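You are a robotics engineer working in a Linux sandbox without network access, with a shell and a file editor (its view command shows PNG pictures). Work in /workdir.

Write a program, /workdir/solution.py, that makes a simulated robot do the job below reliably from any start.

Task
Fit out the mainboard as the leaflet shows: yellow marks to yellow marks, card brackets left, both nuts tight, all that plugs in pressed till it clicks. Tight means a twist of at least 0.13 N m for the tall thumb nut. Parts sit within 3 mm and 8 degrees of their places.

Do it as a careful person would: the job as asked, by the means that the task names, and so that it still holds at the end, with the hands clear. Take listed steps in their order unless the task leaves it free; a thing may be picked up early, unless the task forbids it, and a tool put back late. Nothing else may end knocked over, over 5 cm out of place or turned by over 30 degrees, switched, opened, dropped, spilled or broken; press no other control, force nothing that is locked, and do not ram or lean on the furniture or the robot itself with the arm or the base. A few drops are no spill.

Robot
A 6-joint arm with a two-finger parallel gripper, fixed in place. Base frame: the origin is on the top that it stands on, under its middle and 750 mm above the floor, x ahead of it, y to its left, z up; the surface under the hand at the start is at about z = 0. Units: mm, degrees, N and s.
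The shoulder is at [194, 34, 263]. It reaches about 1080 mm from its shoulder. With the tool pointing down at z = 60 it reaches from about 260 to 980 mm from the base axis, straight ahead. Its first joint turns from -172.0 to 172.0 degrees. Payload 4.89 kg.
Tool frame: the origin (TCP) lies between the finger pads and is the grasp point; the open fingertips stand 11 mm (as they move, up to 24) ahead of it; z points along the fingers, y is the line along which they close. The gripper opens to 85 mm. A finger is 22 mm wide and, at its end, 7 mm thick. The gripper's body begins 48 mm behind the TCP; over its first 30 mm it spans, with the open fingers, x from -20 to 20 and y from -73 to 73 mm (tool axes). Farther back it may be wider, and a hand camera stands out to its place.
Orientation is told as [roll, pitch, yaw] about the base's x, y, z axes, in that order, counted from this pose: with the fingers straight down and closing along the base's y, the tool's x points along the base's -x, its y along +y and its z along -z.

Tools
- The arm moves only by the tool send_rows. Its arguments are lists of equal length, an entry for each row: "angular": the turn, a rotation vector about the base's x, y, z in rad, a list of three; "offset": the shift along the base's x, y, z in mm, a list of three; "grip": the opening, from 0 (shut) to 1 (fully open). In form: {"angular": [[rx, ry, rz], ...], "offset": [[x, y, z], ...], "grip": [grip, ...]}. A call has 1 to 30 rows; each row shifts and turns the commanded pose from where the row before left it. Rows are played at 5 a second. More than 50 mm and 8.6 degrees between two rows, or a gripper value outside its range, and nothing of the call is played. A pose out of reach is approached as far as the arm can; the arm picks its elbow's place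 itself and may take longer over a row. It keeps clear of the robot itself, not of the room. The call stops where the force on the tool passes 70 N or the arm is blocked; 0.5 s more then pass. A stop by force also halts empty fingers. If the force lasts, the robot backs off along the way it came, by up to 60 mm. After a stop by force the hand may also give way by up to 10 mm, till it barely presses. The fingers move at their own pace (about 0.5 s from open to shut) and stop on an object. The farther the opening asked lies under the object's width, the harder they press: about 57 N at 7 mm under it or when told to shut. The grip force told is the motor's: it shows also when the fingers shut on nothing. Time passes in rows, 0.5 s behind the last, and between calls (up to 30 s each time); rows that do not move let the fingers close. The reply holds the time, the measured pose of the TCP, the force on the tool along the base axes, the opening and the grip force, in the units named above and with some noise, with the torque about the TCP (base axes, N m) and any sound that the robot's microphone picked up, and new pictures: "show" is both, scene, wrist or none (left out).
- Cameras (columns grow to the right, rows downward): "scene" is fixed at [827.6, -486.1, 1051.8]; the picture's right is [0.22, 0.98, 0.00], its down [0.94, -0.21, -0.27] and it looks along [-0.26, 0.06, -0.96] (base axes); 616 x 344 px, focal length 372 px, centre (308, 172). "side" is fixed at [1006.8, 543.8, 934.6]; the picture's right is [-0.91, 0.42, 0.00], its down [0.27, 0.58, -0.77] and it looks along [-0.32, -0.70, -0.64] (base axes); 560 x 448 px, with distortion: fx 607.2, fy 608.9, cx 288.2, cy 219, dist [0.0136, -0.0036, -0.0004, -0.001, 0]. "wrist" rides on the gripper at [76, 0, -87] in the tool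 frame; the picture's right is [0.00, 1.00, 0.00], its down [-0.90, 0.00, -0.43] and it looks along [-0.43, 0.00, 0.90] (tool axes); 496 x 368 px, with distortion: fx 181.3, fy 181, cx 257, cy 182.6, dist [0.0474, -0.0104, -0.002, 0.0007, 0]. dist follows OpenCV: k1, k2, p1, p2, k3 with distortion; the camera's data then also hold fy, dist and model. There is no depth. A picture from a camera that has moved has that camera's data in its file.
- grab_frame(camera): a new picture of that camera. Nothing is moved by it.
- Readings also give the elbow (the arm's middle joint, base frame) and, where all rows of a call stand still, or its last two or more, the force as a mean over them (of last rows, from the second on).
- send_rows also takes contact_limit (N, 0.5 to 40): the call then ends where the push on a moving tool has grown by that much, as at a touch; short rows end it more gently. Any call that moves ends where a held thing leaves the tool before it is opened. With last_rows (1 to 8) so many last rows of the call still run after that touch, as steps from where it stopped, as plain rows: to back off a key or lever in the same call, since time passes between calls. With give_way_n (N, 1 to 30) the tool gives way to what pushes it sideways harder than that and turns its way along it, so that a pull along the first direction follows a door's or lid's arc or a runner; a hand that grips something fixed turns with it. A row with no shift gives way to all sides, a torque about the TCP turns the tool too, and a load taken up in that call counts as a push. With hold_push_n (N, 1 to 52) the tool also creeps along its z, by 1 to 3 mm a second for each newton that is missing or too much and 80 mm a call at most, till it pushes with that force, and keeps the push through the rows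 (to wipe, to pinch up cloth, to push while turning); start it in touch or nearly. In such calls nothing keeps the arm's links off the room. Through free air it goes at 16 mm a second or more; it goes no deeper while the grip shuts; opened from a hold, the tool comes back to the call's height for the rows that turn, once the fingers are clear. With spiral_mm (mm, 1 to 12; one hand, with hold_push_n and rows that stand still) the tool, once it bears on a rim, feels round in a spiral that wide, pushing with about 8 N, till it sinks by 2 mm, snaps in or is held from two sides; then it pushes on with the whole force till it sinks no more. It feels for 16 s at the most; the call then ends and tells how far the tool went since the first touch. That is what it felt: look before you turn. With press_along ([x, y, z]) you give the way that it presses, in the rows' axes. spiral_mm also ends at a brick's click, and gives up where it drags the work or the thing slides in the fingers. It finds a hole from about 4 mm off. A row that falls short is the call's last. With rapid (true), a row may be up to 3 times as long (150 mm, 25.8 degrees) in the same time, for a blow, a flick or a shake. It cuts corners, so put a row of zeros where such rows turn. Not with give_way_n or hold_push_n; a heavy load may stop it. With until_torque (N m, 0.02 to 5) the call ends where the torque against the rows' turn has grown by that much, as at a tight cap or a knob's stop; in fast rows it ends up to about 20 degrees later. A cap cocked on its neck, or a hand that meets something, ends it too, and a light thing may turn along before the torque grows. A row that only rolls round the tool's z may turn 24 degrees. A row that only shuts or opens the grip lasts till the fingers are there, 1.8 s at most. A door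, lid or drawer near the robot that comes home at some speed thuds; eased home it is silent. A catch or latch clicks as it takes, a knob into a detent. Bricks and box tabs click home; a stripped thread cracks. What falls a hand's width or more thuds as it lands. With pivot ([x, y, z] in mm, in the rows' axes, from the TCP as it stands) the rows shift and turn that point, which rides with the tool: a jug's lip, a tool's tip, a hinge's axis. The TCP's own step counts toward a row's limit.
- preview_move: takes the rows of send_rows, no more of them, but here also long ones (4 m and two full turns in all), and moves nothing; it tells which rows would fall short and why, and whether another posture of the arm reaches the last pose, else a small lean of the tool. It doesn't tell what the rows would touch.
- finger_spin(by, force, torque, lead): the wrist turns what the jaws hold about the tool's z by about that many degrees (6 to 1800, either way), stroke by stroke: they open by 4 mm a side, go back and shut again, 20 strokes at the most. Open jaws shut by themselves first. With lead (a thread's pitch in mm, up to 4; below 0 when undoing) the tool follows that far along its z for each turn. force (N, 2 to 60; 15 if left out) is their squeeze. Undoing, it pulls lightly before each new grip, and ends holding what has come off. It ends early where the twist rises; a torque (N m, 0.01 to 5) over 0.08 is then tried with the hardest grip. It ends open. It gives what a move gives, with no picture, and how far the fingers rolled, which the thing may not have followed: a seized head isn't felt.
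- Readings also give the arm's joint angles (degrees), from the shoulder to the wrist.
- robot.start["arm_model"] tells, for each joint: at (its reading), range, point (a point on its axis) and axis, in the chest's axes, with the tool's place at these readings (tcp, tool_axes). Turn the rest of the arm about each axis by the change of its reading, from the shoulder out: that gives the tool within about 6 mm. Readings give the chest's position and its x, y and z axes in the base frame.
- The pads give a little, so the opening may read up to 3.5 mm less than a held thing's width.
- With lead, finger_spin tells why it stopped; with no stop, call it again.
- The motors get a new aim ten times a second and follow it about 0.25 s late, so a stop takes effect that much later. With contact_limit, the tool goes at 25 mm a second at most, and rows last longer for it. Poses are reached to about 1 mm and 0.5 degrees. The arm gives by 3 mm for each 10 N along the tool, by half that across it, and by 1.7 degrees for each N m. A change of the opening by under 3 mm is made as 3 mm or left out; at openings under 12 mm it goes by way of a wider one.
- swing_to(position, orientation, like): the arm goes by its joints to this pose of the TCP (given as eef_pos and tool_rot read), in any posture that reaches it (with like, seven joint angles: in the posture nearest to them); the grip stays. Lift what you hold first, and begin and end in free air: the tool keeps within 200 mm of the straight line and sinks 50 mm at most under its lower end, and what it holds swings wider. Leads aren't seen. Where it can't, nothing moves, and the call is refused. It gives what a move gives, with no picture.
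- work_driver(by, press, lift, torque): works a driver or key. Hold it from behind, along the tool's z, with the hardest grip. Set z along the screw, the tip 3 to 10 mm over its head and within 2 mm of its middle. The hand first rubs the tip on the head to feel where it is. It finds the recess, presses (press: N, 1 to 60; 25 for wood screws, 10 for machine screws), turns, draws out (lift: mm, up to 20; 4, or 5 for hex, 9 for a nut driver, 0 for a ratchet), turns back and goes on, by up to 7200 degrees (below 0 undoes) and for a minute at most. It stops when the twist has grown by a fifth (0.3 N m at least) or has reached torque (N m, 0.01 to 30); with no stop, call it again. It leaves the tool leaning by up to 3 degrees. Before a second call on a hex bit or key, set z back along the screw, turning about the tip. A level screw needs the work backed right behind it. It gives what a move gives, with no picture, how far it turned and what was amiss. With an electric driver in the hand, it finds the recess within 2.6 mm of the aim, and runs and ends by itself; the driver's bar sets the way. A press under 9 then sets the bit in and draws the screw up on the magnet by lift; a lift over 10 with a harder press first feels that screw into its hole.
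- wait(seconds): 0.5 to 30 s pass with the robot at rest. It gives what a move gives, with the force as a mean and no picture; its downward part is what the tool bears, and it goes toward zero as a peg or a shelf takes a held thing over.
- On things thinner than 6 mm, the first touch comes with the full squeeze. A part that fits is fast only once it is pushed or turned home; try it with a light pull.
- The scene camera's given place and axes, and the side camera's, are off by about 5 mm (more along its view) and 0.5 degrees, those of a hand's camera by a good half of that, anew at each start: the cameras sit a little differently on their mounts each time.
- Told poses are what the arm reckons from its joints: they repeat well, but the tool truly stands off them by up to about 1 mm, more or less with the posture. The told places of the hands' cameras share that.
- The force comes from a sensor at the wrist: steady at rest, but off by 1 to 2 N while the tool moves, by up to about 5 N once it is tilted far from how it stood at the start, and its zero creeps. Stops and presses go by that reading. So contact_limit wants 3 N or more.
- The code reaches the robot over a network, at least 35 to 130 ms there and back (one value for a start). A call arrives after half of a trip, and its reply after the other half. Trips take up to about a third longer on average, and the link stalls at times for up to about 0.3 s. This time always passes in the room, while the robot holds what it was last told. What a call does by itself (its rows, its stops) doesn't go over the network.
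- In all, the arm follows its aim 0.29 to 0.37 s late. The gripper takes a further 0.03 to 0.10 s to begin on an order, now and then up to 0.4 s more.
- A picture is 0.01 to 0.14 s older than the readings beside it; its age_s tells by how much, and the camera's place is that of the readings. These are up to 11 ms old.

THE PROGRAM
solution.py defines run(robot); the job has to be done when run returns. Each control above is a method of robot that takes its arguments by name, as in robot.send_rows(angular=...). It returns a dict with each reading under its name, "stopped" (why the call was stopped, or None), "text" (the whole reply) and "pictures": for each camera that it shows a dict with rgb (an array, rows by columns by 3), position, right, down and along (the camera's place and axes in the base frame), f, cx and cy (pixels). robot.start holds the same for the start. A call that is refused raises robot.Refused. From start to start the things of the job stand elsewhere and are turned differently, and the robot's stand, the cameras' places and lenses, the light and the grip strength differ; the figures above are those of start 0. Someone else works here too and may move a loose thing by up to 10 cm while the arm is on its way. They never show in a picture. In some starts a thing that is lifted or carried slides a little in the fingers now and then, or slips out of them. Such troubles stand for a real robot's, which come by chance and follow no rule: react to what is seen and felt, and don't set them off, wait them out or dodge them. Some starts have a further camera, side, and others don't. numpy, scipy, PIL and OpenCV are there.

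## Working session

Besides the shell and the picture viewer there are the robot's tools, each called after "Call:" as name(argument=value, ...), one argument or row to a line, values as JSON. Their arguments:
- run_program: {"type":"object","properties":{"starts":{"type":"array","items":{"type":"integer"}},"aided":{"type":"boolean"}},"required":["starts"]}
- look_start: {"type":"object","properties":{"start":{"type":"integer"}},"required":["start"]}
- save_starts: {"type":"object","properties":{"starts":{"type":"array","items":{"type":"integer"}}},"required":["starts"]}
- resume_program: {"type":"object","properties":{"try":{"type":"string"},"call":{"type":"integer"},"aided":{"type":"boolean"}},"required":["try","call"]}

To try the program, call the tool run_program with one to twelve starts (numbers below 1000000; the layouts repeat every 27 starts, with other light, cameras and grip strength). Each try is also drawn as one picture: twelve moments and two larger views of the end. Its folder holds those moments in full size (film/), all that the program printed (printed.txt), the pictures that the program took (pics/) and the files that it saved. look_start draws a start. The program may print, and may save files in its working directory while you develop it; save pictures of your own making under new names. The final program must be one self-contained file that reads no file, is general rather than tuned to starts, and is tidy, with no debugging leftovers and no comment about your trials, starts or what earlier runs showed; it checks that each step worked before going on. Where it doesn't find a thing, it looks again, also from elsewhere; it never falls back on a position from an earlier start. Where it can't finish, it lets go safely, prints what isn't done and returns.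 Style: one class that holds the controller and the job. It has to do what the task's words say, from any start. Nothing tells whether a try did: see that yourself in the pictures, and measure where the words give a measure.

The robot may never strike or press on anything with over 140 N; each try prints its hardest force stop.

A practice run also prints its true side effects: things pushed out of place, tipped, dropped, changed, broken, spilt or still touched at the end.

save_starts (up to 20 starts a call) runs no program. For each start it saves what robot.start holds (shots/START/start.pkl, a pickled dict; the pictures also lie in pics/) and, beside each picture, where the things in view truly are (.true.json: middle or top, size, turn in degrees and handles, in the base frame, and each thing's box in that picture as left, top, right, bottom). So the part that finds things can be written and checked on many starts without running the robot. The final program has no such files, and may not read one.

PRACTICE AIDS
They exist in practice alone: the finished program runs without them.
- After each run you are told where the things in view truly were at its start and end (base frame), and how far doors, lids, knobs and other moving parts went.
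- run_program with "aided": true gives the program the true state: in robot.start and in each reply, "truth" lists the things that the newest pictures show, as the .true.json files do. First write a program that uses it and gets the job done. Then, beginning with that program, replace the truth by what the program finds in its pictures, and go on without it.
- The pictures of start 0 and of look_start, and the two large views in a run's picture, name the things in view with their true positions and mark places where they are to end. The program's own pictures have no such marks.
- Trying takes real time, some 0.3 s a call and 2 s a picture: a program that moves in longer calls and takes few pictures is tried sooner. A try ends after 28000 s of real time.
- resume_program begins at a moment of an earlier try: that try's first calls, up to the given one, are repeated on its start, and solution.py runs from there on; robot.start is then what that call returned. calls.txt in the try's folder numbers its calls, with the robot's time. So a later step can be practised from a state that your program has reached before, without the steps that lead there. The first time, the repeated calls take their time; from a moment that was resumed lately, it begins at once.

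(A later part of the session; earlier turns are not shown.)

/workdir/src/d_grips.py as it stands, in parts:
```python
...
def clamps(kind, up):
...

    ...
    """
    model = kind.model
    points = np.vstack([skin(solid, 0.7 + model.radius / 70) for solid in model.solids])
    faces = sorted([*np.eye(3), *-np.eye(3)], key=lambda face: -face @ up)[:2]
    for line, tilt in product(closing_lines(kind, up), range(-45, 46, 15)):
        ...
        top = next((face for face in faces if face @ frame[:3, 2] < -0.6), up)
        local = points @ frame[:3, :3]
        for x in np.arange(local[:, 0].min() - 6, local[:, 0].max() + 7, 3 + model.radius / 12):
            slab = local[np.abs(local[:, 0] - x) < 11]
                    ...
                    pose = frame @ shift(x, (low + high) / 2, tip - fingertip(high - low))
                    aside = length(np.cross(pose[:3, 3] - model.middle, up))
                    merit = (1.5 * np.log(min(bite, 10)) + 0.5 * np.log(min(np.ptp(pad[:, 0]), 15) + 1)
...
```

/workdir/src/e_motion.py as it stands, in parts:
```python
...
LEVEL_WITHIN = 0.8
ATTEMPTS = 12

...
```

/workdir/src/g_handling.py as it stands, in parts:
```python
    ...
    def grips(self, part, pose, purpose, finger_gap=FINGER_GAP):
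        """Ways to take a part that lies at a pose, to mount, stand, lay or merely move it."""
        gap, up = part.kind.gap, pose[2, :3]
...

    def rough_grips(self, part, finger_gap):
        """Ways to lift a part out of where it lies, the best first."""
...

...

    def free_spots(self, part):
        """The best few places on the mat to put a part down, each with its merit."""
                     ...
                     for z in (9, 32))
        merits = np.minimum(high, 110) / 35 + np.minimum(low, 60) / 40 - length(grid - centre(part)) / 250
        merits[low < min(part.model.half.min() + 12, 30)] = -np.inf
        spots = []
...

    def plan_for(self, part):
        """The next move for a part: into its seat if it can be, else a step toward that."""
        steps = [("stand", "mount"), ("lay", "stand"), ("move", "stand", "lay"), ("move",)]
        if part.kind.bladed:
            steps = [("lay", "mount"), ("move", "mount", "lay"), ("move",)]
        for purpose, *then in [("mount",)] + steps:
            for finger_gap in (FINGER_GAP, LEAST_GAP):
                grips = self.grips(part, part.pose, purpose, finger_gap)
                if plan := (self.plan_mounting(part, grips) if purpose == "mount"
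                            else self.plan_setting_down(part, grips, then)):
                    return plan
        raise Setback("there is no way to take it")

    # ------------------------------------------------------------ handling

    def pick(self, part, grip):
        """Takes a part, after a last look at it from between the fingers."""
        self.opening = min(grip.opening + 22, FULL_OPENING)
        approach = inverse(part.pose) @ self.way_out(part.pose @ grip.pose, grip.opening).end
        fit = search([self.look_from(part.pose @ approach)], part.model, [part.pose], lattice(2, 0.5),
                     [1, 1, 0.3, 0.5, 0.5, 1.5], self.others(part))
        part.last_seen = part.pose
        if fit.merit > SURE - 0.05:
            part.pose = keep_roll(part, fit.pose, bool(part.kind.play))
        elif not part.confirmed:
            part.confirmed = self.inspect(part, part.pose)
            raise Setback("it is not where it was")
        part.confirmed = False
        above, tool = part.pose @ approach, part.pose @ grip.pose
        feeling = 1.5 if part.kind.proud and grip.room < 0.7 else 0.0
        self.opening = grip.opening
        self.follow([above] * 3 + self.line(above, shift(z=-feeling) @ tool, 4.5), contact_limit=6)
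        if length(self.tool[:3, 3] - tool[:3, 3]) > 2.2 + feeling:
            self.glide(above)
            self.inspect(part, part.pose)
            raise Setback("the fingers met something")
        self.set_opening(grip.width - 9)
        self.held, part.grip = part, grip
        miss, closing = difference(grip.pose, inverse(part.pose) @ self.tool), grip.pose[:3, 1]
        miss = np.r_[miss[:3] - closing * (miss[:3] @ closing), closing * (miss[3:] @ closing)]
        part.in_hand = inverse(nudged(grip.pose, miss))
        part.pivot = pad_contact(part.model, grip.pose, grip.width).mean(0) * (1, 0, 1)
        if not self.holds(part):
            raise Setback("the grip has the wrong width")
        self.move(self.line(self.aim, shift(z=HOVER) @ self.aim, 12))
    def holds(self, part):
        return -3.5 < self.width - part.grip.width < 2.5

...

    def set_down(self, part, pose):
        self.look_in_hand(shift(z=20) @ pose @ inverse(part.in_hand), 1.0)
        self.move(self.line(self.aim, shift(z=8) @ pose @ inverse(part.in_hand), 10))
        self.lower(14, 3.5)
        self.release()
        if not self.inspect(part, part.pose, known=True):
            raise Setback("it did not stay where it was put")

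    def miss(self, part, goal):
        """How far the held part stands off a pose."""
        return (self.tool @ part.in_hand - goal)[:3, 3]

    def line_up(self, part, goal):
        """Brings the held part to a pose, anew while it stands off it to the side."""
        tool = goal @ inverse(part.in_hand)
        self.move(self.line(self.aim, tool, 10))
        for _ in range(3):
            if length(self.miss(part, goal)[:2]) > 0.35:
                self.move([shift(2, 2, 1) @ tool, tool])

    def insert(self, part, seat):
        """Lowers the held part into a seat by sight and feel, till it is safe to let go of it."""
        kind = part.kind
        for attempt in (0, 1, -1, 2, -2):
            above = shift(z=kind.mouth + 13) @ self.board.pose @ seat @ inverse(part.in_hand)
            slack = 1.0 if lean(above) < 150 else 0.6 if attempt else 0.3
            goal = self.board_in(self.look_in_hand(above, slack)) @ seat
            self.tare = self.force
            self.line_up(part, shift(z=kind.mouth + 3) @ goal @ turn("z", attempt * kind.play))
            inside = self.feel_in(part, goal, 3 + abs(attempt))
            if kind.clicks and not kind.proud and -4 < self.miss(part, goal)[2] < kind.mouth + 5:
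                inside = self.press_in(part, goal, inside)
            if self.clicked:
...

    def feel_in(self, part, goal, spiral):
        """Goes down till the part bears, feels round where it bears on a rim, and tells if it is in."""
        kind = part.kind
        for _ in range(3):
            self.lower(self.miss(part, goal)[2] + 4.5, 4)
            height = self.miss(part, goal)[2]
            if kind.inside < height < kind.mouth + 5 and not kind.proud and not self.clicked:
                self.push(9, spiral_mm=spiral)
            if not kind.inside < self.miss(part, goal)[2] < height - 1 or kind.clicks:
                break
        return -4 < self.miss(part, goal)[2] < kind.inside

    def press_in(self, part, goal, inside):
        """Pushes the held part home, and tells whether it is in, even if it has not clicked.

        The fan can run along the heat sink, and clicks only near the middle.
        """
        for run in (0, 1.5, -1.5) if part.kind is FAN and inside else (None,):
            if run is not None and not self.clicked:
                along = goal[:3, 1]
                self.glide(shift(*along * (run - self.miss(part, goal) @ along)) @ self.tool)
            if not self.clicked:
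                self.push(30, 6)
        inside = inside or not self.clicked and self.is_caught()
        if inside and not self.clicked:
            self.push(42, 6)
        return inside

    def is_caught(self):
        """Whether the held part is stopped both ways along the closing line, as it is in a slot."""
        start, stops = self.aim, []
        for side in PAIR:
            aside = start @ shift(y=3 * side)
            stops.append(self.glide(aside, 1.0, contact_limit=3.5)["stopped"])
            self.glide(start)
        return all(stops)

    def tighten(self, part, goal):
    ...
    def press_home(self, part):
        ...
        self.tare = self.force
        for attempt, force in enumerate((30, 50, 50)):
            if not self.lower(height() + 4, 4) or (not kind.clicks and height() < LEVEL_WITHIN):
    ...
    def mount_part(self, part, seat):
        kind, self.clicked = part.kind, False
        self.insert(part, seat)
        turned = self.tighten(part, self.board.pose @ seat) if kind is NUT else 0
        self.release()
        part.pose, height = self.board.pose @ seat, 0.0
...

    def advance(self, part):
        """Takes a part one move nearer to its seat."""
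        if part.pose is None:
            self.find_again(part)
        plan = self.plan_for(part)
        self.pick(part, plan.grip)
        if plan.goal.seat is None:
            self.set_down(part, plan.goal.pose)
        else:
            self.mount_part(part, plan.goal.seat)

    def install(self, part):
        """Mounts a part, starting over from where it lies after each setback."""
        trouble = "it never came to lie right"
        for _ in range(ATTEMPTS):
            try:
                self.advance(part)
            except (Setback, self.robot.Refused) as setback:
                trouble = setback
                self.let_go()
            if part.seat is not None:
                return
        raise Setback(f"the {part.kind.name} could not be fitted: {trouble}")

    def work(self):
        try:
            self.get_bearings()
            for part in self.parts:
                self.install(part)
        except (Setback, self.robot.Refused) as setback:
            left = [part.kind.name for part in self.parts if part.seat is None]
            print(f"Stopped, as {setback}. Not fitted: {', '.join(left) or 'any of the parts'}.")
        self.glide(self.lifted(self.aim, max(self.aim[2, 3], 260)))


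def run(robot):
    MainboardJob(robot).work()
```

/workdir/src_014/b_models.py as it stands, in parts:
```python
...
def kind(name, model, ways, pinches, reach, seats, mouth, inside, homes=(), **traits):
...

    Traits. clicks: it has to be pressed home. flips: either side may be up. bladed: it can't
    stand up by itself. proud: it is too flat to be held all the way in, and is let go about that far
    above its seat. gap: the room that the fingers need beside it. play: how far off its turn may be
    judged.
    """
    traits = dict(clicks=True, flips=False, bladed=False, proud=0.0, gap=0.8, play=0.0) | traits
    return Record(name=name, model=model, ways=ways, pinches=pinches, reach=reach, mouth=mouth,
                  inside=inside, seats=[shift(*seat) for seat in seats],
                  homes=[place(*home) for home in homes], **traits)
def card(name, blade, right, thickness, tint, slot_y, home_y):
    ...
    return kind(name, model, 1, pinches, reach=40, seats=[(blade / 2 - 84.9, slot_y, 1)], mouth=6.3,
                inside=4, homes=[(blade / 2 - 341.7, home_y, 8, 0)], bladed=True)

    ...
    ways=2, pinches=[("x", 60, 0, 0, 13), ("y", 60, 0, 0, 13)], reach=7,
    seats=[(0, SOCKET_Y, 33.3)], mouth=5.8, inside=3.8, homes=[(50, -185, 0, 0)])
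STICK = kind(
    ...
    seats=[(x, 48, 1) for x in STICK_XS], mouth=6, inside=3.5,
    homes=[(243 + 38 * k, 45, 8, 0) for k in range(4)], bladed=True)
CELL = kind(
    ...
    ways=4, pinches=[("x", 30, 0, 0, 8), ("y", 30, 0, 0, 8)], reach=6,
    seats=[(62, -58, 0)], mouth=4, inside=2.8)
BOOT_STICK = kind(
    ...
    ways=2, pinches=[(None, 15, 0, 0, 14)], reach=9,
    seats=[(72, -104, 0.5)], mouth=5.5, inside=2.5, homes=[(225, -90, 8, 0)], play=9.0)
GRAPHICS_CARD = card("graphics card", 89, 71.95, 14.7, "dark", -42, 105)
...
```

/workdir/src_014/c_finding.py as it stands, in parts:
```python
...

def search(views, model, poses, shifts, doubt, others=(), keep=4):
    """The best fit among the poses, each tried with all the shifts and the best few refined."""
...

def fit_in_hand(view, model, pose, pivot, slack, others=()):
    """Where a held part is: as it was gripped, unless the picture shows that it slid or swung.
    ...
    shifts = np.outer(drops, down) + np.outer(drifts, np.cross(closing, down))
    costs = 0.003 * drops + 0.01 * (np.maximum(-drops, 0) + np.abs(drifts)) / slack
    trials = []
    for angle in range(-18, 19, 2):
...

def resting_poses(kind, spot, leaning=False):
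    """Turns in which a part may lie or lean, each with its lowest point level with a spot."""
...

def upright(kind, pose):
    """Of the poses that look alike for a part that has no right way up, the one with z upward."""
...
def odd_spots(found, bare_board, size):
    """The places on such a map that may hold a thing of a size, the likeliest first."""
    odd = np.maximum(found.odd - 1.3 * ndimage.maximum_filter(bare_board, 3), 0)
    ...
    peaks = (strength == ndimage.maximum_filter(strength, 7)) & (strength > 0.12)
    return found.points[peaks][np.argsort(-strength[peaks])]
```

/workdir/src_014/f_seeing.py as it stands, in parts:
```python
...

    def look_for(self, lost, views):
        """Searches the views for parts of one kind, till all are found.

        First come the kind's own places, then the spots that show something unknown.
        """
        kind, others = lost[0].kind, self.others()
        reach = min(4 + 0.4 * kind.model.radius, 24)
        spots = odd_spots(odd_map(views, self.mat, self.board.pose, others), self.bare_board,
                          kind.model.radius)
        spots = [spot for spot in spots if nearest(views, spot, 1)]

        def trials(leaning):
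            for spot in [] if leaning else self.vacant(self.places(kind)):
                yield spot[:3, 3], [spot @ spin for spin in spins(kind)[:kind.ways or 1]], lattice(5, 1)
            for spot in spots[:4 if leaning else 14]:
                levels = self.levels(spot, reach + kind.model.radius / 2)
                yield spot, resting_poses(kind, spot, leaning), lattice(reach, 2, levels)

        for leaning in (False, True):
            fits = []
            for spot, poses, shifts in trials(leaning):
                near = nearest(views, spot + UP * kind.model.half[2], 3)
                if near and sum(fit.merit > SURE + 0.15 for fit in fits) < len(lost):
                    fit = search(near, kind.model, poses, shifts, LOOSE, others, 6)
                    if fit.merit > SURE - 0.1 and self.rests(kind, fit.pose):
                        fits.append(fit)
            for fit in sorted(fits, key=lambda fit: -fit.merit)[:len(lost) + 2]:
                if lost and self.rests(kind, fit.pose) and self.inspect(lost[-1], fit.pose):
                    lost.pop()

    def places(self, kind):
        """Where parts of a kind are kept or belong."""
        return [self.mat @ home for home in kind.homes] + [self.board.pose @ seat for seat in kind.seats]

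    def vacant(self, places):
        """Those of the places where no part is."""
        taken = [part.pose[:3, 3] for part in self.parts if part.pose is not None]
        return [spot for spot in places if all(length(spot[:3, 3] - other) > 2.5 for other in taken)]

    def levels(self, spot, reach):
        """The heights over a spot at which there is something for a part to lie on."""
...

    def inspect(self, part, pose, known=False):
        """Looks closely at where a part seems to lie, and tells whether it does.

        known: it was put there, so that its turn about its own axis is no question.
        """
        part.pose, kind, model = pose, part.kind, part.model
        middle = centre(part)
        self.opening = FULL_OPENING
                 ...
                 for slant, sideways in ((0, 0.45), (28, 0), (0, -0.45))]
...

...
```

View /workdir/v/a.png

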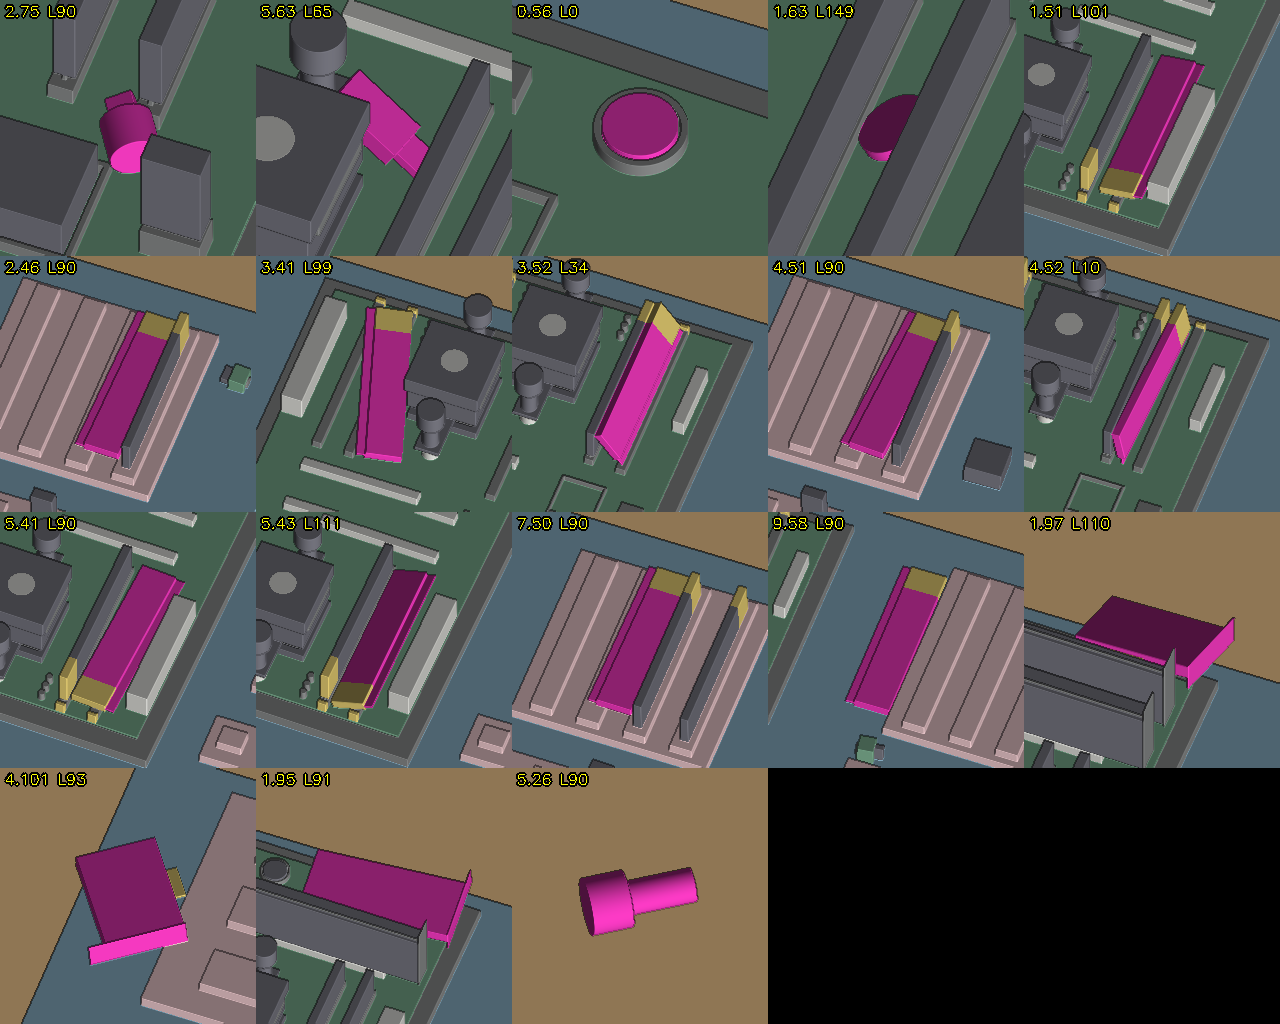

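```bash
cd /workdir; python - <<'E'
def sub(f,*pairs):
    s=open(f).read()
    for a,b in pairs:
        if isinstance(a,tuple):
            i=s.index(a[0]); k=s.index(a[1],i) if a[1] else len(s); s=s[:i]+b+s[k:]
        else:
            assert s.count(a)==1,(s.count(a),a); s=s.replace(a,b)
    open(f,'w').write(s)
import inspect
open('ed.py','w').write('''def sub(f,*pairs):
    f='/workdir/src/'+f+'.py' if '.' not in f else f
    s=open(f).read()
    for a,b in pairs:
        if isinstance(a,tuple):
            i=s.index(a[0]); k=s.index(a[1],i) if a[1] else len(s); s=s[:i]+b+s[k:]
        else:
            assert s.count(a)==1,(s.count(a),a); s=s.replace(a,b)
    open(f,'w').write(s)
''')
from ed import sub
sub('b_models',
("""    Traits. clicks: it has to be pressed home. flips: either side may be up. bladed: it can't
    stand up by itself. proud: it is too flat to be held all the way in, and is let go about that far
    above its seat. gap: the room that the fingers need beside it. play: how far off its turn may be
    judged.
""","""    Traits. clicks: it has to be pressed home. stiff: that may take more than the fingers can hold.
    flips: either side may be up. bladed: it can't stand up by itself. proud: it is too flat to be
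    held all the way in, and is let go about that far above its seat. gap: the room that the fingers
    need beside it. play: how far off its turn may be judged.
"""),
("""    traits = dict(clicks=True, flips=False, bladed=False, proud=0.0, gap=0.8, play=0.0) | traits
""","""    traits = dict(clicks=True, stiff=False, flips=False, bladed=False, proud=0.0, gap=0.8,
                  play=0.0) | traits
    dense = np.vstack([skin(solid, 0.7 + model.radius / 70) for solid in model.solids])
"""),
("inside=inside, seats=[shift(*seat) for seat in seats],","inside=inside, dense=dense, seats=[shift(*seat) for seat in seats],"),
("home_y, 8, 0)], bladed=True)","home_y, 8, 0)], bladed=True, stiff=True)"),
("homes=[(50, -185, 0, 0)])","homes=[(50, -185, 0, 0)], stiff=True)"),
("for k in range(4)], bladed=True)","for k in range(4)], bladed=True, stiff=True)"),
("mouth=4, inside=2.8)","mouth=4, inside=2.8, stiff=True)"),
("play=9.0","play=10.0"))

sub('c_finding',
(("def search(","def fit_in_hand("),'''def best_shift(views, model, pose, shifts, others):
    edges, colours = likeness(views, model, pose, shifts, others)
    scores = edges + colours / 2
    return Record(score=scores.max(), pose=shift(*shifts[scores.argmax()]) @ pose)


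def climb(views, model, pose, others):
    """Turns and shifts a pose, in ever smaller steps, for as long as the pictures agree better."""
    levers = np.sqrt((model.half ** 2).sum() - model.half ** 2)
    for step in np.array([0.3, 0.15]) * min(levers.min(), 25):
        shifts = lattice(step, step / 2, np.linspace(-step, step, 5))
        best = best_shift(views, model, pose, shifts, others)
        for _ in range(5):
            for axis, side in product(range(3), PAIR):
                swing = np.r_[0, 0, 0, np.degrees(side * step / levers[axis]) * best.pose[:3, axis]]
                turned = nudged(best.pose, swing, carry(best.pose, model.middle))
                best = max(best, best_shift(views, model, turned, shifts, others),
                           key=lambda trial: trial.score)
            if best.pose is pose:
                break
            pose = best.pose
    return pose


def search(views, model, poses, shifts, doubt, others=(), keep=4, climbing=False):
    """The best fit among the poses, each tried with all the shifts and the best few refined."""
    others = in_the_way(views, others, carry(poses[0], model.middle), model.radius + length(shifts).max())
    trials = [best_shift(views, model, pose, shifts, others) for pose in poses]
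    fits = []
    for trial in sorted(trials, key=lambda trial: -trial.score)[:keep]:
        pose = climb(views, model, trial.pose, others) if climbing else trial.pose
        fit = fit_edges(views, model, pose, doubt, (3, 2, 1.5), others)
        fit.edges, fit.colours = np.ravel(likeness(views, model, fit.pose, others=others))
        fit.merit = min((fit.score + fit.edges + fit.colours / 2) / 2, 0.15 + 1.2 * fit.colours)
        fit.rank = fit.merit + 0.08 * np.log(fit.seen + 1)
        fits.append(fit)
    return max(fits, key=lambda fit: fit.rank)


'''),
("""    costs = 0.003 * drops + 0.01 * (np.maximum(-drops, 0) + np.abs(drifts)) / slack
""","""    costs = (0.003 * drops + 0.001 * np.maximum(drops - 5, 0) ** 2
             + 0.01 * (np.maximum(-drops, 0) + np.abs(drifts)) / slack)
"""),
(("def resting_poses(","def upright("),'''def lying_poses(kind, askew=False):
    """Poses, with its middle at the origin, in which a part may lie on a face or lean askew."""
    model = kind.model
    period = 360 / kind.ways if kind.ways else 1
    step = np.clip(320 / model.radius, 5, 22.5)
    roll_steps = {22: 90, 45: 45, 68: 30, 90: 30} if askew else {0: 360, 68: 90, 90: 90}
    if not askew and model.half[2] < 0.6 * model.half[:2].min():
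        roll_steps = {0: 360}
    if not kind.flips:
        roll_steps |= {180 - pitch: rolls for pitch, rolls in roll_steps.items()}
    poses = []
    for pitch, rolls in roll_steps.items():
        for roll in np.arange(0, period, rolls):
            tipped = turn("y", pitch) @ turn("z", roll) @ shift(*-model.middle)
            if np.ptp(carry(tipped, model.corners)[:, 2]) < 85:
                yaws = np.arange(0, 360 if pitch % 180 else period, step)
                poses += [turn("z", yaw) @ tipped for yaw in yaws]
    return poses


def resting_on(model, pose, spot):
    """The pose with the model's middle over a spot and its lowest point level with that."""
    middle = carry(pose, model.middle)
    return shift(*spot - (*middle[:2], carry(pose, model.corners)[:, 2].min())) @ pose


'''))

sub('d_grips',
("""    points = np.vstack([skin(solid, 0.7 + model.radius / 70) for solid in model.solids])
""",""),("local = points @ frame","local = kind.dense @ frame"),
("    model = kind.model\n    faces = sorted","    faces = sorted"),("pose[:3, 3] - model.middle, up","pose[:3, 3] - kind.model.middle, up"),("3 + model.radius / 12","3 + kind.model.radius / 12"))
open('src/d_grips.py','a').write('''

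def pushers(points, yaw):
    """Poses of the shut fingers just behind a cloud of points, to push it toward yaw."""
    local = carry(turn("z", -yaw), points)
    low, high = local.min(0), local.max(0)
    for share, height in product((0.5, 0.3, 0.7, 0.1, 0.9), np.linspace(low[2] + 1, high[2] - 2.5, 5)):
        aside = low[1] + share * (high[1] - low[1])
        met = local[(np.abs(local[:, 1] - aside) < 7) & (local[:, 2] > height + 1.5)]
        for tilt, swing in product((0, 20, -20, 40, -40), range(0, 360, 90)) if len(met) else ():
            tip = shift(met[:, 0].min() - 15, aside, height + 11 * abs(np.sin(np.radians(tilt))))
            yield turn("z", yaw) @ tip @ aimed(swing, tilt) @ shift(z=-fingertip(0))
''')

sub('f_seeing',
("seat=None, last_seen=None, confirmed=False)","seat=None, last_seen=None, confirmed=False, pressed=False, shoves=0, duds=[])"),
(("    def look_for(","    def places("),'''    def look_for(self, lost, views):
        """Searches the views for parts of one kind, and looks closely at what seems to be one.

        First come the kind's own places, then the spots that show something unknown. Parts that
        lean askew are looked for last. A doubtful find is taken only if there is no better one.
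        """
        kind, others = lost[0].kind, self.others()
        model, reach = kind.model, min(4 + 0.4 * kind.model.radius, 24)
        spots = odd_spots(odd_map(views, self.mat, self.board.pose, others), self.bare_board, model.radius)
        spots = sorted((spot for spot in spots if nearest(views, spot[1], 1)),
                       key=lambda spot: 3 * self.doubt(lost[0], spot[1]) - spot[0])

        def trials(askew):
            for spot in [] if askew else self.vacant(self.places(kind)):
                yield spot[:3, 3], [spot @ spin for spin in spins(kind)[:kind.ways or 1]], lattice(5, 1)
            for _, spot in spots[:3 if askew else 14]:
                shifts = lattice(reach, 2 + askew * model.radius / 30,
                                 self.levels(spot, reach + model.radius / 2))
                yield spot, [resting_on(model, pose, spot) for pose in lying_poses(kind, askew)], shifts

        doubtful = []
        for askew in (False, True):
            fits = []
            for spot, poses, shifts in trials(askew):
                near = nearest(views, spot + UP * model.half[2], 3)
                if near and sum(fit.merit > SURE + 0.15 for fit in fits) < len(lost):
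                    fit = search(near, model, poses, shifts, LOOSE, others, 6, askew)
                    fit.merit -= self.doubt(lost[0], spot) + 0.1 * (not self.rests(kind, fit.pose))
                    fits.append(fit)
            for fit in sorted(fits, key=lambda fit: -fit.merit)[:len(lost) + 1]:
                if lost and fit.merit > SURE - 0.2 and (merit := self.inspect(lost[-1], fit.pose)):
                    merit -= self.doubt(lost[-1], centre(lost[-1]))
                    if merit > SURE + 0.03:
                        lost.pop()
                    else:
                        doubtful.append(Record(merit=merit, pose=lost[-1].pose))
                        lost[-1].pose = None
        for fit in sorted(doubtful, key=lambda fit: -fit.merit):
            if lost and fit.merit > SURE - 0.08 and self.rests(kind, fit.pose):
                lost.pop().pose = fit.pose

    def doubt(self, part, point):
        """What speaks against a lost part being at a point: the way there, and vain tries."""
        way = 0 if part.last_seen is None else length((point - part.last_seen[:3, 3])[:2])
        vain = sum(length((point - dud)[:2]) < 12 for dud in part.duds)
        return min(max(way - 60, 0) / 1000, 0.08) + 0.06 * vain

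'''),
(("    def inspect(","    def look_under("),'''    def inspect(self, part, pose, known=False):
        """Looks closely at where a part seems to lie, and tells how sure it is there (0: it isn't).

        known: it was put there, so that its turn about its own axis is no question.
        """
        part.pose, kind, model = pose, part.kind, part.model
        middle = centre(part)
        self.opening = FULL_OPENING
        views = [self.look_at(middle, 135 + model.radius / 2, slant, sideways=sideways)
                 for slant, sideways in ((0, 0.45), (28, 0), (0, -0.45))]
        others = self.others(part)
        rolls = np.arange(0, 360 / max(kind.ways, 1), 15 if kind.play else 90)
        poses = [pose @ turn("z", roll) for roll in (rolls if kind.ways and not known else [0])]
        fit = search(views, model, poses, lattice(4, 1, (-2, 0, 2)), LOOSE, others, len(poses))
        if known and kind.play:
            fit.pose = keep_roll(part, fit.pose, True)
        foot, step = middle * (1, 1, 0) + UP * carry(pose, model.corners)[:, 2].min(), 2 + model.radius / 40
        for askew in (False, True):
            if fit.merit < SURE + 0.12 or not known and not askew and lean(fit.pose) > 135:
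                poses = [shift(*middle) @ lying if askew else resting_on(model, lying, foot)
                         for lying in lying_poses(kind, askew)]
                shifts = lattice(3 * step, step, step * np.arange(-2, 3)) if askew else lattice(
                    10, 1.5, (-3, 0, 3))
                afresh = search(views, model, poses, shifts, LOOSE, others, 6, askew)
                if afresh.rank > fit.rank + 0.03:
                    fit, known = afresh, False
        if fit.merit < SURE - 0.03 or not self.rests(kind, fit.pose, part):
            part.pose = None
            return 0.0
        part.pose = plus_side_up(views, fit.pose) if kind is CELL else upright(kind, fit.pose)
        if kind.play and not known and lean(part.pose) < 15:
            self.look_under(part, views)
        return fit.merit

'''),
("return self.inspect(part, goal, known=True) and is_at","return self.inspect(part, goal, known=True) > 0 and is_at"))
sub('c_finding',('''    """The places on such a map that may hold a thing of a size, the likeliest first."""''','''    """The places on such a map that may hold a thing of a size, each behind its strength."""'''),
("    return found.points[peaks][np.argsort(-strength[peaks])]","    return list(zip(strength[peaks], found.points[peaks]))"))

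sub('g_handling',
('''to mount, stand, lay or merely move it."""''','''to mount, stand or lay it."""'''),
(("    def rough_grips(","    def free_spots("),'''    def tips_room(self, part, pose, grips, finger_gap):
        """The clearance of the fingertips alone, for many grips at once."""
        tips = [carry(grip.pose, [(x, side * (grip.width / 2 + y), fingertip(grip.width)) for side in PAIR
                                  for x in (-11, 0, 11) for y in (0, finger_gap + 7)]) for grip in grips]
        return self.gaps(carry(pose, np.reshape(tips, (-1, 3))), part, 4).reshape(-1, 12).min(1)

    def rough_grips(self, part, finger_gap):
        """Ways to lift a part out of where it lies, the best first."""
        found = sorted(clamps(part.kind, part.pose[2, :3]), key=lambda grip: -grip.merit)
        for grip in compress(found, self.tips_room(part, part.pose, found, finger_gap) > 0.4):
            grip.opening = min(grip.width + 2 * finger_gap, FULL_OPENING)
            tool = part.pose @ grip.pose
            grip.room = self.room_around(tool, grip, part)
            if grip.room > 0.4 and self.way_out(tool, grip.opening).room > 0.4:
                grip.merit += min(grip.room, 3) / 2
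                yield grip

    def best_plan(self, part, grips, goals, then=()):
        """The best pair of a grip and one of the goals, as poses of the part, that go with it.

        then: purposes for one of which the part can be taken again from there.
        """
        best, outlooks = None, {}

        def leads_on(pose):
            key = tuple(np.round(np.r_[carry(pose, part.model.middle) / 5, 4 * pose[:3, 2],
                                       4 * pose[:3, 0] * bool(part.kind.ways)]))
            if key not in outlooks and len(outlooks) < 24:
                outlooks[key] = any(self.can_take(part, pose, purpose) for purpose in then)
            return outlooks.get(key)

        for grip in sorted(grips, key=lambda grip: -grip.merit):
            for goal in goals(grip):
                if best and best.merit >= grip.merit + goal.merit - 0.05:
                    break
                tool = goal.pose @ grip.pose
                arm = posture(self.base, shift(z=HOVER) @ tool)
                if arm.spare < 8 or abs(arm.roll) > goal.roll:
                    continue
                room = self.room_around(tool, grip, part)
                merit = grip.merit + goal.merit + min(room - goal.room, 0)
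                if room > 0.4 and (best is None or merit > best.merit) and (not then or leads_on(goal.pose)):
                    best = Record(grip=grip, goal=goal, merit=merit)
        return best

    def can_take(self, part, pose, purpose):
        grips = self.grips(part, pose, purpose)
        return any(self.plan_mounting(part, [grip]) if purpose == "mount" else True for grip in grips)

    def free_seats(self, kind):
        taken = [part.seat for part in self.parts if part.kind is kind and part.seat is not None]
        return [seat for seat in kind.seats if all(length((seat - other)[:3, 3]) > 5 for other in taken)]

    def plan_mounting(self, part, grips):
        """A plan to put the part into a free seat, the first one if that can be."""
        kind = part.kind
        goals = [Record(pose=shift(z=kind.proud) @ self.board.pose @ seat @ spin, seat=seat @ spin,
                        merit=-4 * number, room=4, roll=100 if kind is NUT else 160)
                 for number, seat in enumerate(self.free_seats(kind)) for spin in spins(kind)]
        return self.best_plan(part, grips, lambda grip: goals)

'''),
("""        merits = np.minimum(high, 110) / 35 + np.minimum(low, 60) / 40 - length(grid - centre(part)) / 250
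""","""        merits = (np.minimum(high, 110) / 35 + np.minimum(low, 60) / 40 - length(grid - centre(part)) / 250
                  - np.maximum(length((grid - self.base)[..., :2]) - EASY_REACH, 0) / 50)
"""),
(("    def plan_for(","    # ------------------------------------------------------------ handling"),'''    def plan_for(self, part):
        """The next move for a part: into its seat if it can be, else a step toward that, if any."""
        steps = [("lay", "mount")] if part.kind.bladed else [("stand", "mount"), ("lay", "stand")]
        for purpose, *then in [("mount",)] + steps:
            for finger_gap in (FINGER_GAP, LEAST_GAP):
                grips = self.grips(part, part.pose, purpose, finger_gap)
                if plan := (self.plan_mounting(part, grips) if purpose == "mount"
                            else self.plan_setting_down(part, grips, then)):
                    return plan
        for finger_gap in (FINGER_GAP, LEAST_GAP):
            grips = [grip for grip in islice(self.rough_grips(part, finger_gap), 12) if grip.merit > 0]
            for then in (["mount"] + [step[0] for step in steps], ()):
                if plan := self.plan_setting_down(part, grips, then):
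                    return plan
        return None

    def plan_shove(self, part):
        """Where the shut fingers start and how far they go, to push a hemmed-in part into the open."""
        points = carry(part.pose, part.kind.dense)
        grips = sorted(clamps(part.kind, part.pose[2, :3]), key=lambda grip: -grip.merit)[::8]
        merits, pushes = np.array([grip.merit for grip in grips]), []
        for yaw in heading(part.pose[:3, np.argmax(part.model.half)]) + np.arange(0, 360, 30):
            way, best = turn("z", yaw)[:3, 0], Record(merit=-9.0, yaw=yaw, far=10)
            for far in range(10, 51, 10):
                moved = shift(*way * far) @ part.pose
                if self.gaps(carry(moved, part.model.skin) + 2.5 * UP, part, 2).min() < -1:
                    break
                free = self.tips_room(part, moved, grips, FINGER_GAP) > 0.8
                merit = np.log(np.exp(merits[free]).sum() + 0.01) - far / 100
                inland = -distance(MAT.solids, carry(inverse(self.mat) @ moved, part.model.middle) * (1, 1, 0))
                if merit > best.merit and inland > -30:
                    best = Record(merit=merit, yaw=yaw, far=far)
            pushes.append(best)
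        plans = []
        for push in sorted(pushes, key=lambda push: -push.merit):
            step = turn("z", push.yaw)[:3, 0] * (push.far + 6)
            for tool in pushers(points, push.yaw):
                if (self.room_for(tool, 0, reach=3) > 0.8 and self.way_out(tool, 0).room > 0.8
                        and all(self.room_for(shift(*step * share) @ tool, 0, part, reach=3) > 0.4
                                for share in (0.25, 0.5, 0.75))):
                    plans.append(Record(tool=tool, step=step))
                    break
            if len(plans) > part.shoves // 2:
                break
        if not plans:
            raise Setback("there is no way to get at it")
        return plans[part.shoves // 2 % len(plans)]

'''),
("            part.confirmed = self.inspect(part, part.pose)\n","            part.confirmed = self.inspect(part, part.pose) > 0\n"),
("        part.confirmed = False\n","        part.confirmed = part.pressed = False\n"),
("""        self.set_opening(grip.width - 9)
        self.held, part.grip = part, grip
""","""        self.set_opening((min(grip.width, 2 * part.model.half.min()) if grip.rough else grip.width) - 9)
        if grip.rough and self.width > self.opening + 2:
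            grip.width = self.width
        self.held, part.grip = part, grip
"""),
("""        part.pivot = pad_contact(part.model, grip.pose, grip.width).mean(0) * (1, 0, 1)
        if not self.holds(part):
""","""        part.pivot = UP * (fingertip(grip.width) - 3) if grip.rough else pad_contact(
            part.model, grip.pose, grip.width).mean(0) * (1, 0, 1)
        if not self.holds(part):
            part.duds.append(centre(part))
"""),
("return -3.5 < self.width - part.grip.width < 2.5","return self.width > 0.8 and -3.5 < self.width - part.grip.width < 2.5"),
(("    def set_down(","    def miss("),'''    def set_down(self, part, pose):
        rough = part.grip.rough
        self.look_in_hand(shift(z=20 + 10 * rough) @ pose @ inverse(part.in_hand), 1.0 + rough)
        self.move(self.line(self.aim, shift(z=8 + 10 * rough) @ pose @ inverse(part.in_hand), 10))
        self.lower(45, 3.5)
        self.release()
        ground = centre(part) * (1, 1, 0) + UP * self.mat[2, 3]
        if not self.inspect(part, resting_on(part.model, part.pose, ground), known=not rough):
            raise Setback("it did not stay where it was put")

    def shove(self, part):
        plan, before = self.plan_shove(part), centre(part)
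        part.shoves, part.pressed = part.shoves + 1, False
        self.opening = 0.0
        self.travel(self.way_out(plan.tool, 0).end)
        if not self.glide(plan.tool, 4.5, contact_limit=5)["stopped"]:
            start = self.tool
            self.glide(shift(*plan.step) @ self.aim, 4.5, contact_limit=12)
            part.pose = shift(*(self.tool - start)[:3, 3] - 5 * unit(plan.step)) @ part.pose
            self.glide(shift(*-3 * unit(plan.step)) @ self.aim)
        self.glide(self.way_out(self.aim, 0).end, 10)
        part.last_seen = part.pose
        if self.inspect(part, part.pose) and length(centre(part) - before) < 3:
            part.duds.append(before)
            part.pose = None

'''),
("for attempt in (0, 1, -1, 2, -2):","for attempt, veer in enumerate((0, 0, 2, -2, 0)):"),
("attempt * kind.play))\n            inside = self.feel_in(part, goal, 3 + abs(attempt))","veer * kind.play))\n            inside = self.feel_in(part, goal, 3 + min(attempt, 2))"),
("inside = self.press_in(part, goal, inside)","inside = self.press_in(part, goal, inside, kind.stiff or attempt == 4)"),
(("    def feel_in(","    def is_caught("),'''    def feel_in(self, part, goal, spiral):
        """Goes down till the part bears, feels round where it bears on a rim, and tells if it is in."""
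        kind = part.kind
        for _ in range(3):
            self.lower(self.miss(part, goal)[2] + 6, 4)
            height = self.miss(part, goal)[2]
            if (kind.inside - 3 * kind.clicks < height < kind.mouth + 5
                    and not kind.proud and not self.clicked):
                self.push(9, spiral_mm=spiral)
            if not kind.inside < self.miss(part, goal)[2] < height - 1 or kind.clicks:
                break
        return -4 < self.miss(part, goal)[2] < kind.inside

    def press_in(self, part, goal, inside, hard):
        """Pushes the held part home, and tells whether it may be let go though it has not clicked.

        The fan can run along the heat sink, and clicks only near the middle. A plug whose turn is in
        doubt is tried at several.
        """
        start, along = self.tool, goal[:3, 1]
        tries = [start]
        if part.kind is FAN and inside:
            tries = [shift(*along * (run - self.miss(part, goal) @ along)) @ start for run in (0, 1.5, -1.5)]
        elif part.kind.play:
            tries += [nudged(start, np.r_[np.zeros(5), share * part.kind.play], (start @ part.in_hand)[:3, 3])
                      for share in (0.5, -0.5, 1, -1)]
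        for tool in tries:
            if not self.clicked and tool is not start:
                self.glide(tool)
            if not self.clicked:
                self.push(28, 6)
        inside = hard and not self.clicked and (inside or self.is_caught())
        if inside and part.kind.stiff:
            self.push(42, 6)
        return inside

'''),
("for attempt, force in enumerate((30, 50, 50)):","for attempt, force in enumerate((30, 50, 50) if kind.stiff else (30, 30, 42)):"),
("""        self.release()
        part.pose, height = self.board.pose @ seat, 0.0
""","""        self.release()
        self.make_sure(part, seat, turned)

    def make_sure(self, part, seat, turned=0.0):
        \"\"\"Presses a part that has been let go of into its seat if need be, and checks that it is home.\"\"\"
        kind = part.kind
        part.pose, height = self.board.pose @ seat, 0.0
"""),
("""        kind, self.clicked = part.kind, False
        self.insert(part, seat)
        turned = self.tighten(part, self.board.pose @ seat) if kind is NUT else 0
""","""        self.insert(part, seat)
        turned = self.tighten(part, self.board.pose @ seat) if part.kind is NUT else 0
"""),
(("    def advance(",None),'''    def advance(self, part):
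        """Takes a part one move nearer to its seat."""
        if part.pose is None:
            self.find_again(part)
        kind, self.clicked = part.kind, False
        if kind.proud and not part.pressed and is_at(kind, part.pose, self.board.pose @ kind.seats[0], 5, 15):
            part.pressed = True
            return self.make_sure(part, kind.seats[0])
        if not (plan := self.plan_for(part)):
            return self.shove(part)
        self.pick(part, plan.grip)
        if plan.goal.seat is None:
            return self.set_down(part, plan.goal.pose)
        return self.mount_part(part, plan.goal.seat)

    def install(self, part):
        """Mounts a part, starting over from where it lies after each setback."""
        trouble = "it never came to lie right"
        for _ in range(ATTEMPTS):
            try:
                self.advance(part)
            except (Setback, self.robot.Refused) as setback:
                trouble = setback
                self.let_go()
            if part.seat is not None:
                return
        raise Setback(f"the {part.kind.name} could not be fitted: {trouble}")

    def work(self):
        try:
            self.get_bearings()
            for part in self.parts:
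                self.install(part)
        except (Setback, self.robot.Refused) as setback:
            left = [part.kind.name for part in self.parts if part.seat is None]
            print(f"Stopped, as {setback}. Not fitted: {', '.join(left) or 'any of the parts'}.")
        self.glide(self.lifted(self.aim, max(self.aim[2, 3], 260)))


def run(robot):
    MainboardJob(robot).work()
'''))
sub('e_motion',("ATTEMPTS = 12","EASY_REACH = 720.0\nATTEMPTS = 20"))
E
sed -i 's/seat=None, confirmed=False, last_seen=None)/seat=None, confirmed=False, last_seen=None, pressed=False, shoves=0, duds=[])/' t11.py
sed -i 's/last_seen=None, confirmed=False)/last_seen=None, confirmed=False, pressed=False, shoves=0, duds=[])/; s/N.append(p.kind.name\[:3\]); return True/N.append(p.kind.name[:3]); return .7/' t14.py
cat > t25.py <<'E'
"t25.py NAMES STRIDE SURVEY...: recovery chains from stored landings, with physics for releases and pushes"
from dr import *
def push(j,p,plan):
    W=World(j,p,0); W.put(p.pose); d=W.d; T0=plan.tool
    d.qpos[7:]=np.r_[T0[:3,3]/1000,quat(T0)]; d.mocap_quat[0]=quat(T0); n=int(length(plan.step)/25*1000)
    for k in range(n):
        d.mocap_pos[0]=(T0[:3,3]+plan.step*k/n)/1000; mujoco.mj_step(W.m,d)
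        if np.abs(d.efc_force[:3]).max()>12: break
    return drop(j,p,W.pose())
def chain(j,p,most=7):
    o=''; p.shoves=0; rng=np.random.default_rng(1)
    for k in range(most):
        k=p.kind
        if k.proud and is_at(k,p.pose,j.board.pose@k.seats[0],5,15): return True,o+' press'
        plan=j.plan_for(p)
        if not plan:
            try: plan=j.plan_shove(p)
            except Setback: return False,o+' NOWAY'
            c=centre(p); p.shoves+=1; p.pose=upright(p.kind,push(j,p,plan)); o+=f' P{length(plan.step):.0f}/{length(centre(p)-c):.0f}'; continue
        g=plan.grip; a,b=p.pose@g.pose,plan.goal.pose@g.pose; j.tool=j.aim=b
        w='M' if plan.goal.seat is not None else 'R' if g.rough else 'S'
        o+=f' {w}[{180-lean(a):.0f}>{180-lean(b):.0f}'+(f' m{g.merit:.1f}]' if g.rough else f' a{len(pad_contact(p.model,g.pose,g.width))/4:.0f}]')
        if j.way_out(a,g.opening).room<.3: o+='!in'
        if w=='M': return True,o
        p.pose=upright(p.kind,drop(j,p,plan.goal.pose,w=rng.normal(0,.02,3))); o+=f'L{lean(p.pose):.0f}'
    return False,o+' LOOP'
if __name__=='__main__':
    names=[n for n in sys.argv[1].split(',') if n]; st=int(sys.argv[2])
    for n,(key,j,p) in enumerate(cases(names,[int(a) for a in sys.argv[3:]])):
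        if n%st: continue
        t=time.time(); h=f'{key} {p.kind.name[:7]} {where(j,p)} L{lean(p.pose):.0f}'; ok,o=chain(j,p); print('ok ' if ok else 'BAD',h,o,f'{time.time()-t:.0f}s',flush=True)
E
./build.sh; export OMP_NUM_THREADS=1; (timeout 500 python t25.py memory,card 3 0 1 > tmp/a.txt 2>&1 & timeout 500 python t25.py proc,spac,sock,heat,nut,fan,cell,cool,boot,swit,beep 3 4 5 > tmp/b.txt 2>&1; wait); cat tmp/a.txt tmp/b.txt
```

```text
ok  0.40 memory  mat L108  S[41>54 a5]L90 M[54>36 a246] 15s
ok  0.43 memory  board L90  S[41>48 a14]L90 M[42>48 a242] 3s
ok  0.46 memory  holder L90  S[36>54 a7]L90 M[54>36 a246] 8s
ok  0.49 memory  board L99  S[39>48 a6]L90 M[42>48 a242] 2s
ok  0.52 memory  board L59  R[42>30 m0.4]L90 S[42>48 a7]L90 M[45>45 a236] 6s
BAD 0.55 memory  board L89  R[15>39 m6.0]L90 R[15>15 m3.9]L90 R[15>15 m3.9]L90 R[15>15 m3.9]L90 R[15>15 m3.9]L90 R[15>15 m3.9]L90 R[15>15 m3.9]L90 LOOP 211s
ok  0.90 graphic holder L65  S[38>45 a30]L90 M[45>45 a440] 1s
ok  0.93 sound c mat L93  S[42>45 a15]L90 M[54>36 a438] 4s
ok  0.96 network holder L91  S[41>54 a12]L90 M[51>39 a438] 2s
ok  0.99 network holder L89  R[1>9 m5.1]L90 R[0>1 m4.8]L90 S[40>51 a11]L90 M[45>45 a440] 30s
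ok  4.0 process board L5  M[5>0 a11] 1s
ok  4.3 process holder L0  M[12>12 a18] 0s
ok  4.6 spacer mat L0  M[0>0 a60] 6s
ok  4.9 spacer board L90  S[54>36 a42]L0 M[9>9 a48] 13s
ok  4.12 socket  board L8  M[6>6 a85] 1s
ok  4.15 socket  board L3  M[3>0 a110] 1s
ok  4.18 heat si board L21  M[21>0 a374] 0s
ok  4.21 thumb n mat L80  S[32>48 a34]L0 M[0>0 a105] 1s
ok  4.24 thumb n mat L90  R[15>19 m6.0]L90 S[45>45 a112]L0 M[0>0 a105] 2s
ok  4.27 thumb n board L90  S[47>45 a26]L0 M[0>0 a105] 1s
ok  4.30 thumb n mat L96  S[48>48 a110]L0 M[0>0 a105] 1s
ok  4.33 thumb n mat L80  R[10>27 m5.7]L90 S[50>42 a63]L0 M[0>0 a7] 3s
ok  4.36 fan mat L0  M[0>0 a286] 1s
ok  4.39 fan mat L180  S[45>45 a215]!inL90 S[45>45 a230]L0 M[0>0 a286] 1s
ok  4.58 coin ce holder L180  R[0>0 m3.1]L180 S[51>54 a10]L0 M[0>0 a21] 14s
ok  4.61 chipset mat L161  S[35>36 a121]L90 S[45>45 a225]L0 M[0>0 a220] 2s
ok  4.64 chipset mat L0  M[0>0 a220] 1s
ok  4.67 chipset mat L0  M[0>0 a220] 1s
ok  4.70 chipset mat L14  M[14>0 a220] 1s
ok  4.73 boot st mat L107  M[53>54 a178] 0s
ok  4.76 power s table L90  S[45>45 a116]L0 M[0>0 a154] 1s
ok  4.79 power s table L90  S[45>45 a116]L0 M[0>0 a154] 1s
ok  4.82 power s board L90  R[15>15 m6.0]L90 S[45>45 a111]L0 M[0>0 a154] 2s
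ok  4.85 beeper mat L90  S[47>45 a22]L0 M[0>0 a69] 3s
ok  4.88 beeper mat L90  S[53>39 a22]L0 M[0>0 a69] 4s
ok  4.91 beeper mat L90  S[48>42 a63]L0 M[0>0 a69] 3s
ok  5.2 process mat L12  M[12>0 a33] 1s
ok  5.5 spacer mat L90  S[44>48 a10]L0 M[0>0 a60] 6s
ok  5.8 socket  holder L0  M[0>0 a110] 1s
ok  5.11 socket  board L1  M[1>0 a110] 1s
BAD 5.14 heat si board L90  R[0>0 m6.3]L90 R[0>0 m6.3]L90 R[0>0 m6.3]L90 R[0>0 m6.3]L90 R[0>0 m6.3]L90 R[0>0 m6.3]L90 R[0>0 m6.3]L90 LOOP 33s
ok  5.17 thumb n mat L80  S[38>42 a111]L0 M[0>0 a105] 1s
ok  5.20 thumb n mat L80  S[41>39 a111]L0 M[0>0 a105] 1s
ok  5.23 thumb n board L69  R[0>23 m6.2]L90 S[38>54 a10]L0 M[0>0 a105] 4s
BAD 5.26 thumb n table L90  NOWAY 5s
ok  5.29 thumb n mat L80  S[38>42 a111]L0 M[0>0 a105] 1s
ok  5.32 fan mat L180  S[48>42 a114]L90 S[48>42 a343]L0 M[0>0 a286] 2s
ok  5.35 fan mat L0  M[0>0 a286] 1s
ok  5.54 coin ce board L16  M[10>9 a16] 11s
ok  5.57 chipset mat L26  M[26>0 a220] 1s
ok  5.60 boot st board L90  R[0>32 m5.3]L90 M[54>36 a62] 3s
BAD 5.63 boot st board L65  P16/10 P16/6 P16/1 P16/1 P16/1 P16/1 P16/0 LOOP 129s
ok  5.66 power s mat L53  M[44>9 a39] 0s
ok  5.69 power s board L134  P56/4 P56/24 R[15>8 m4.6]L90 S[42>48 a117]L0 M[9>9 a134] 22s
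ok  5.72 beeper mat L90  S[48>42 a63]L0 M[12>12 a59] 4s
ok  5.75 beeper mat L90  S[48>42 a63]L0 M[12>12 a59] 4s
ok  5.78 beeper mat L90  R[15>6 m5.0]L90 S[51>39 a59]L0 M[12>12 a59] 6s
```

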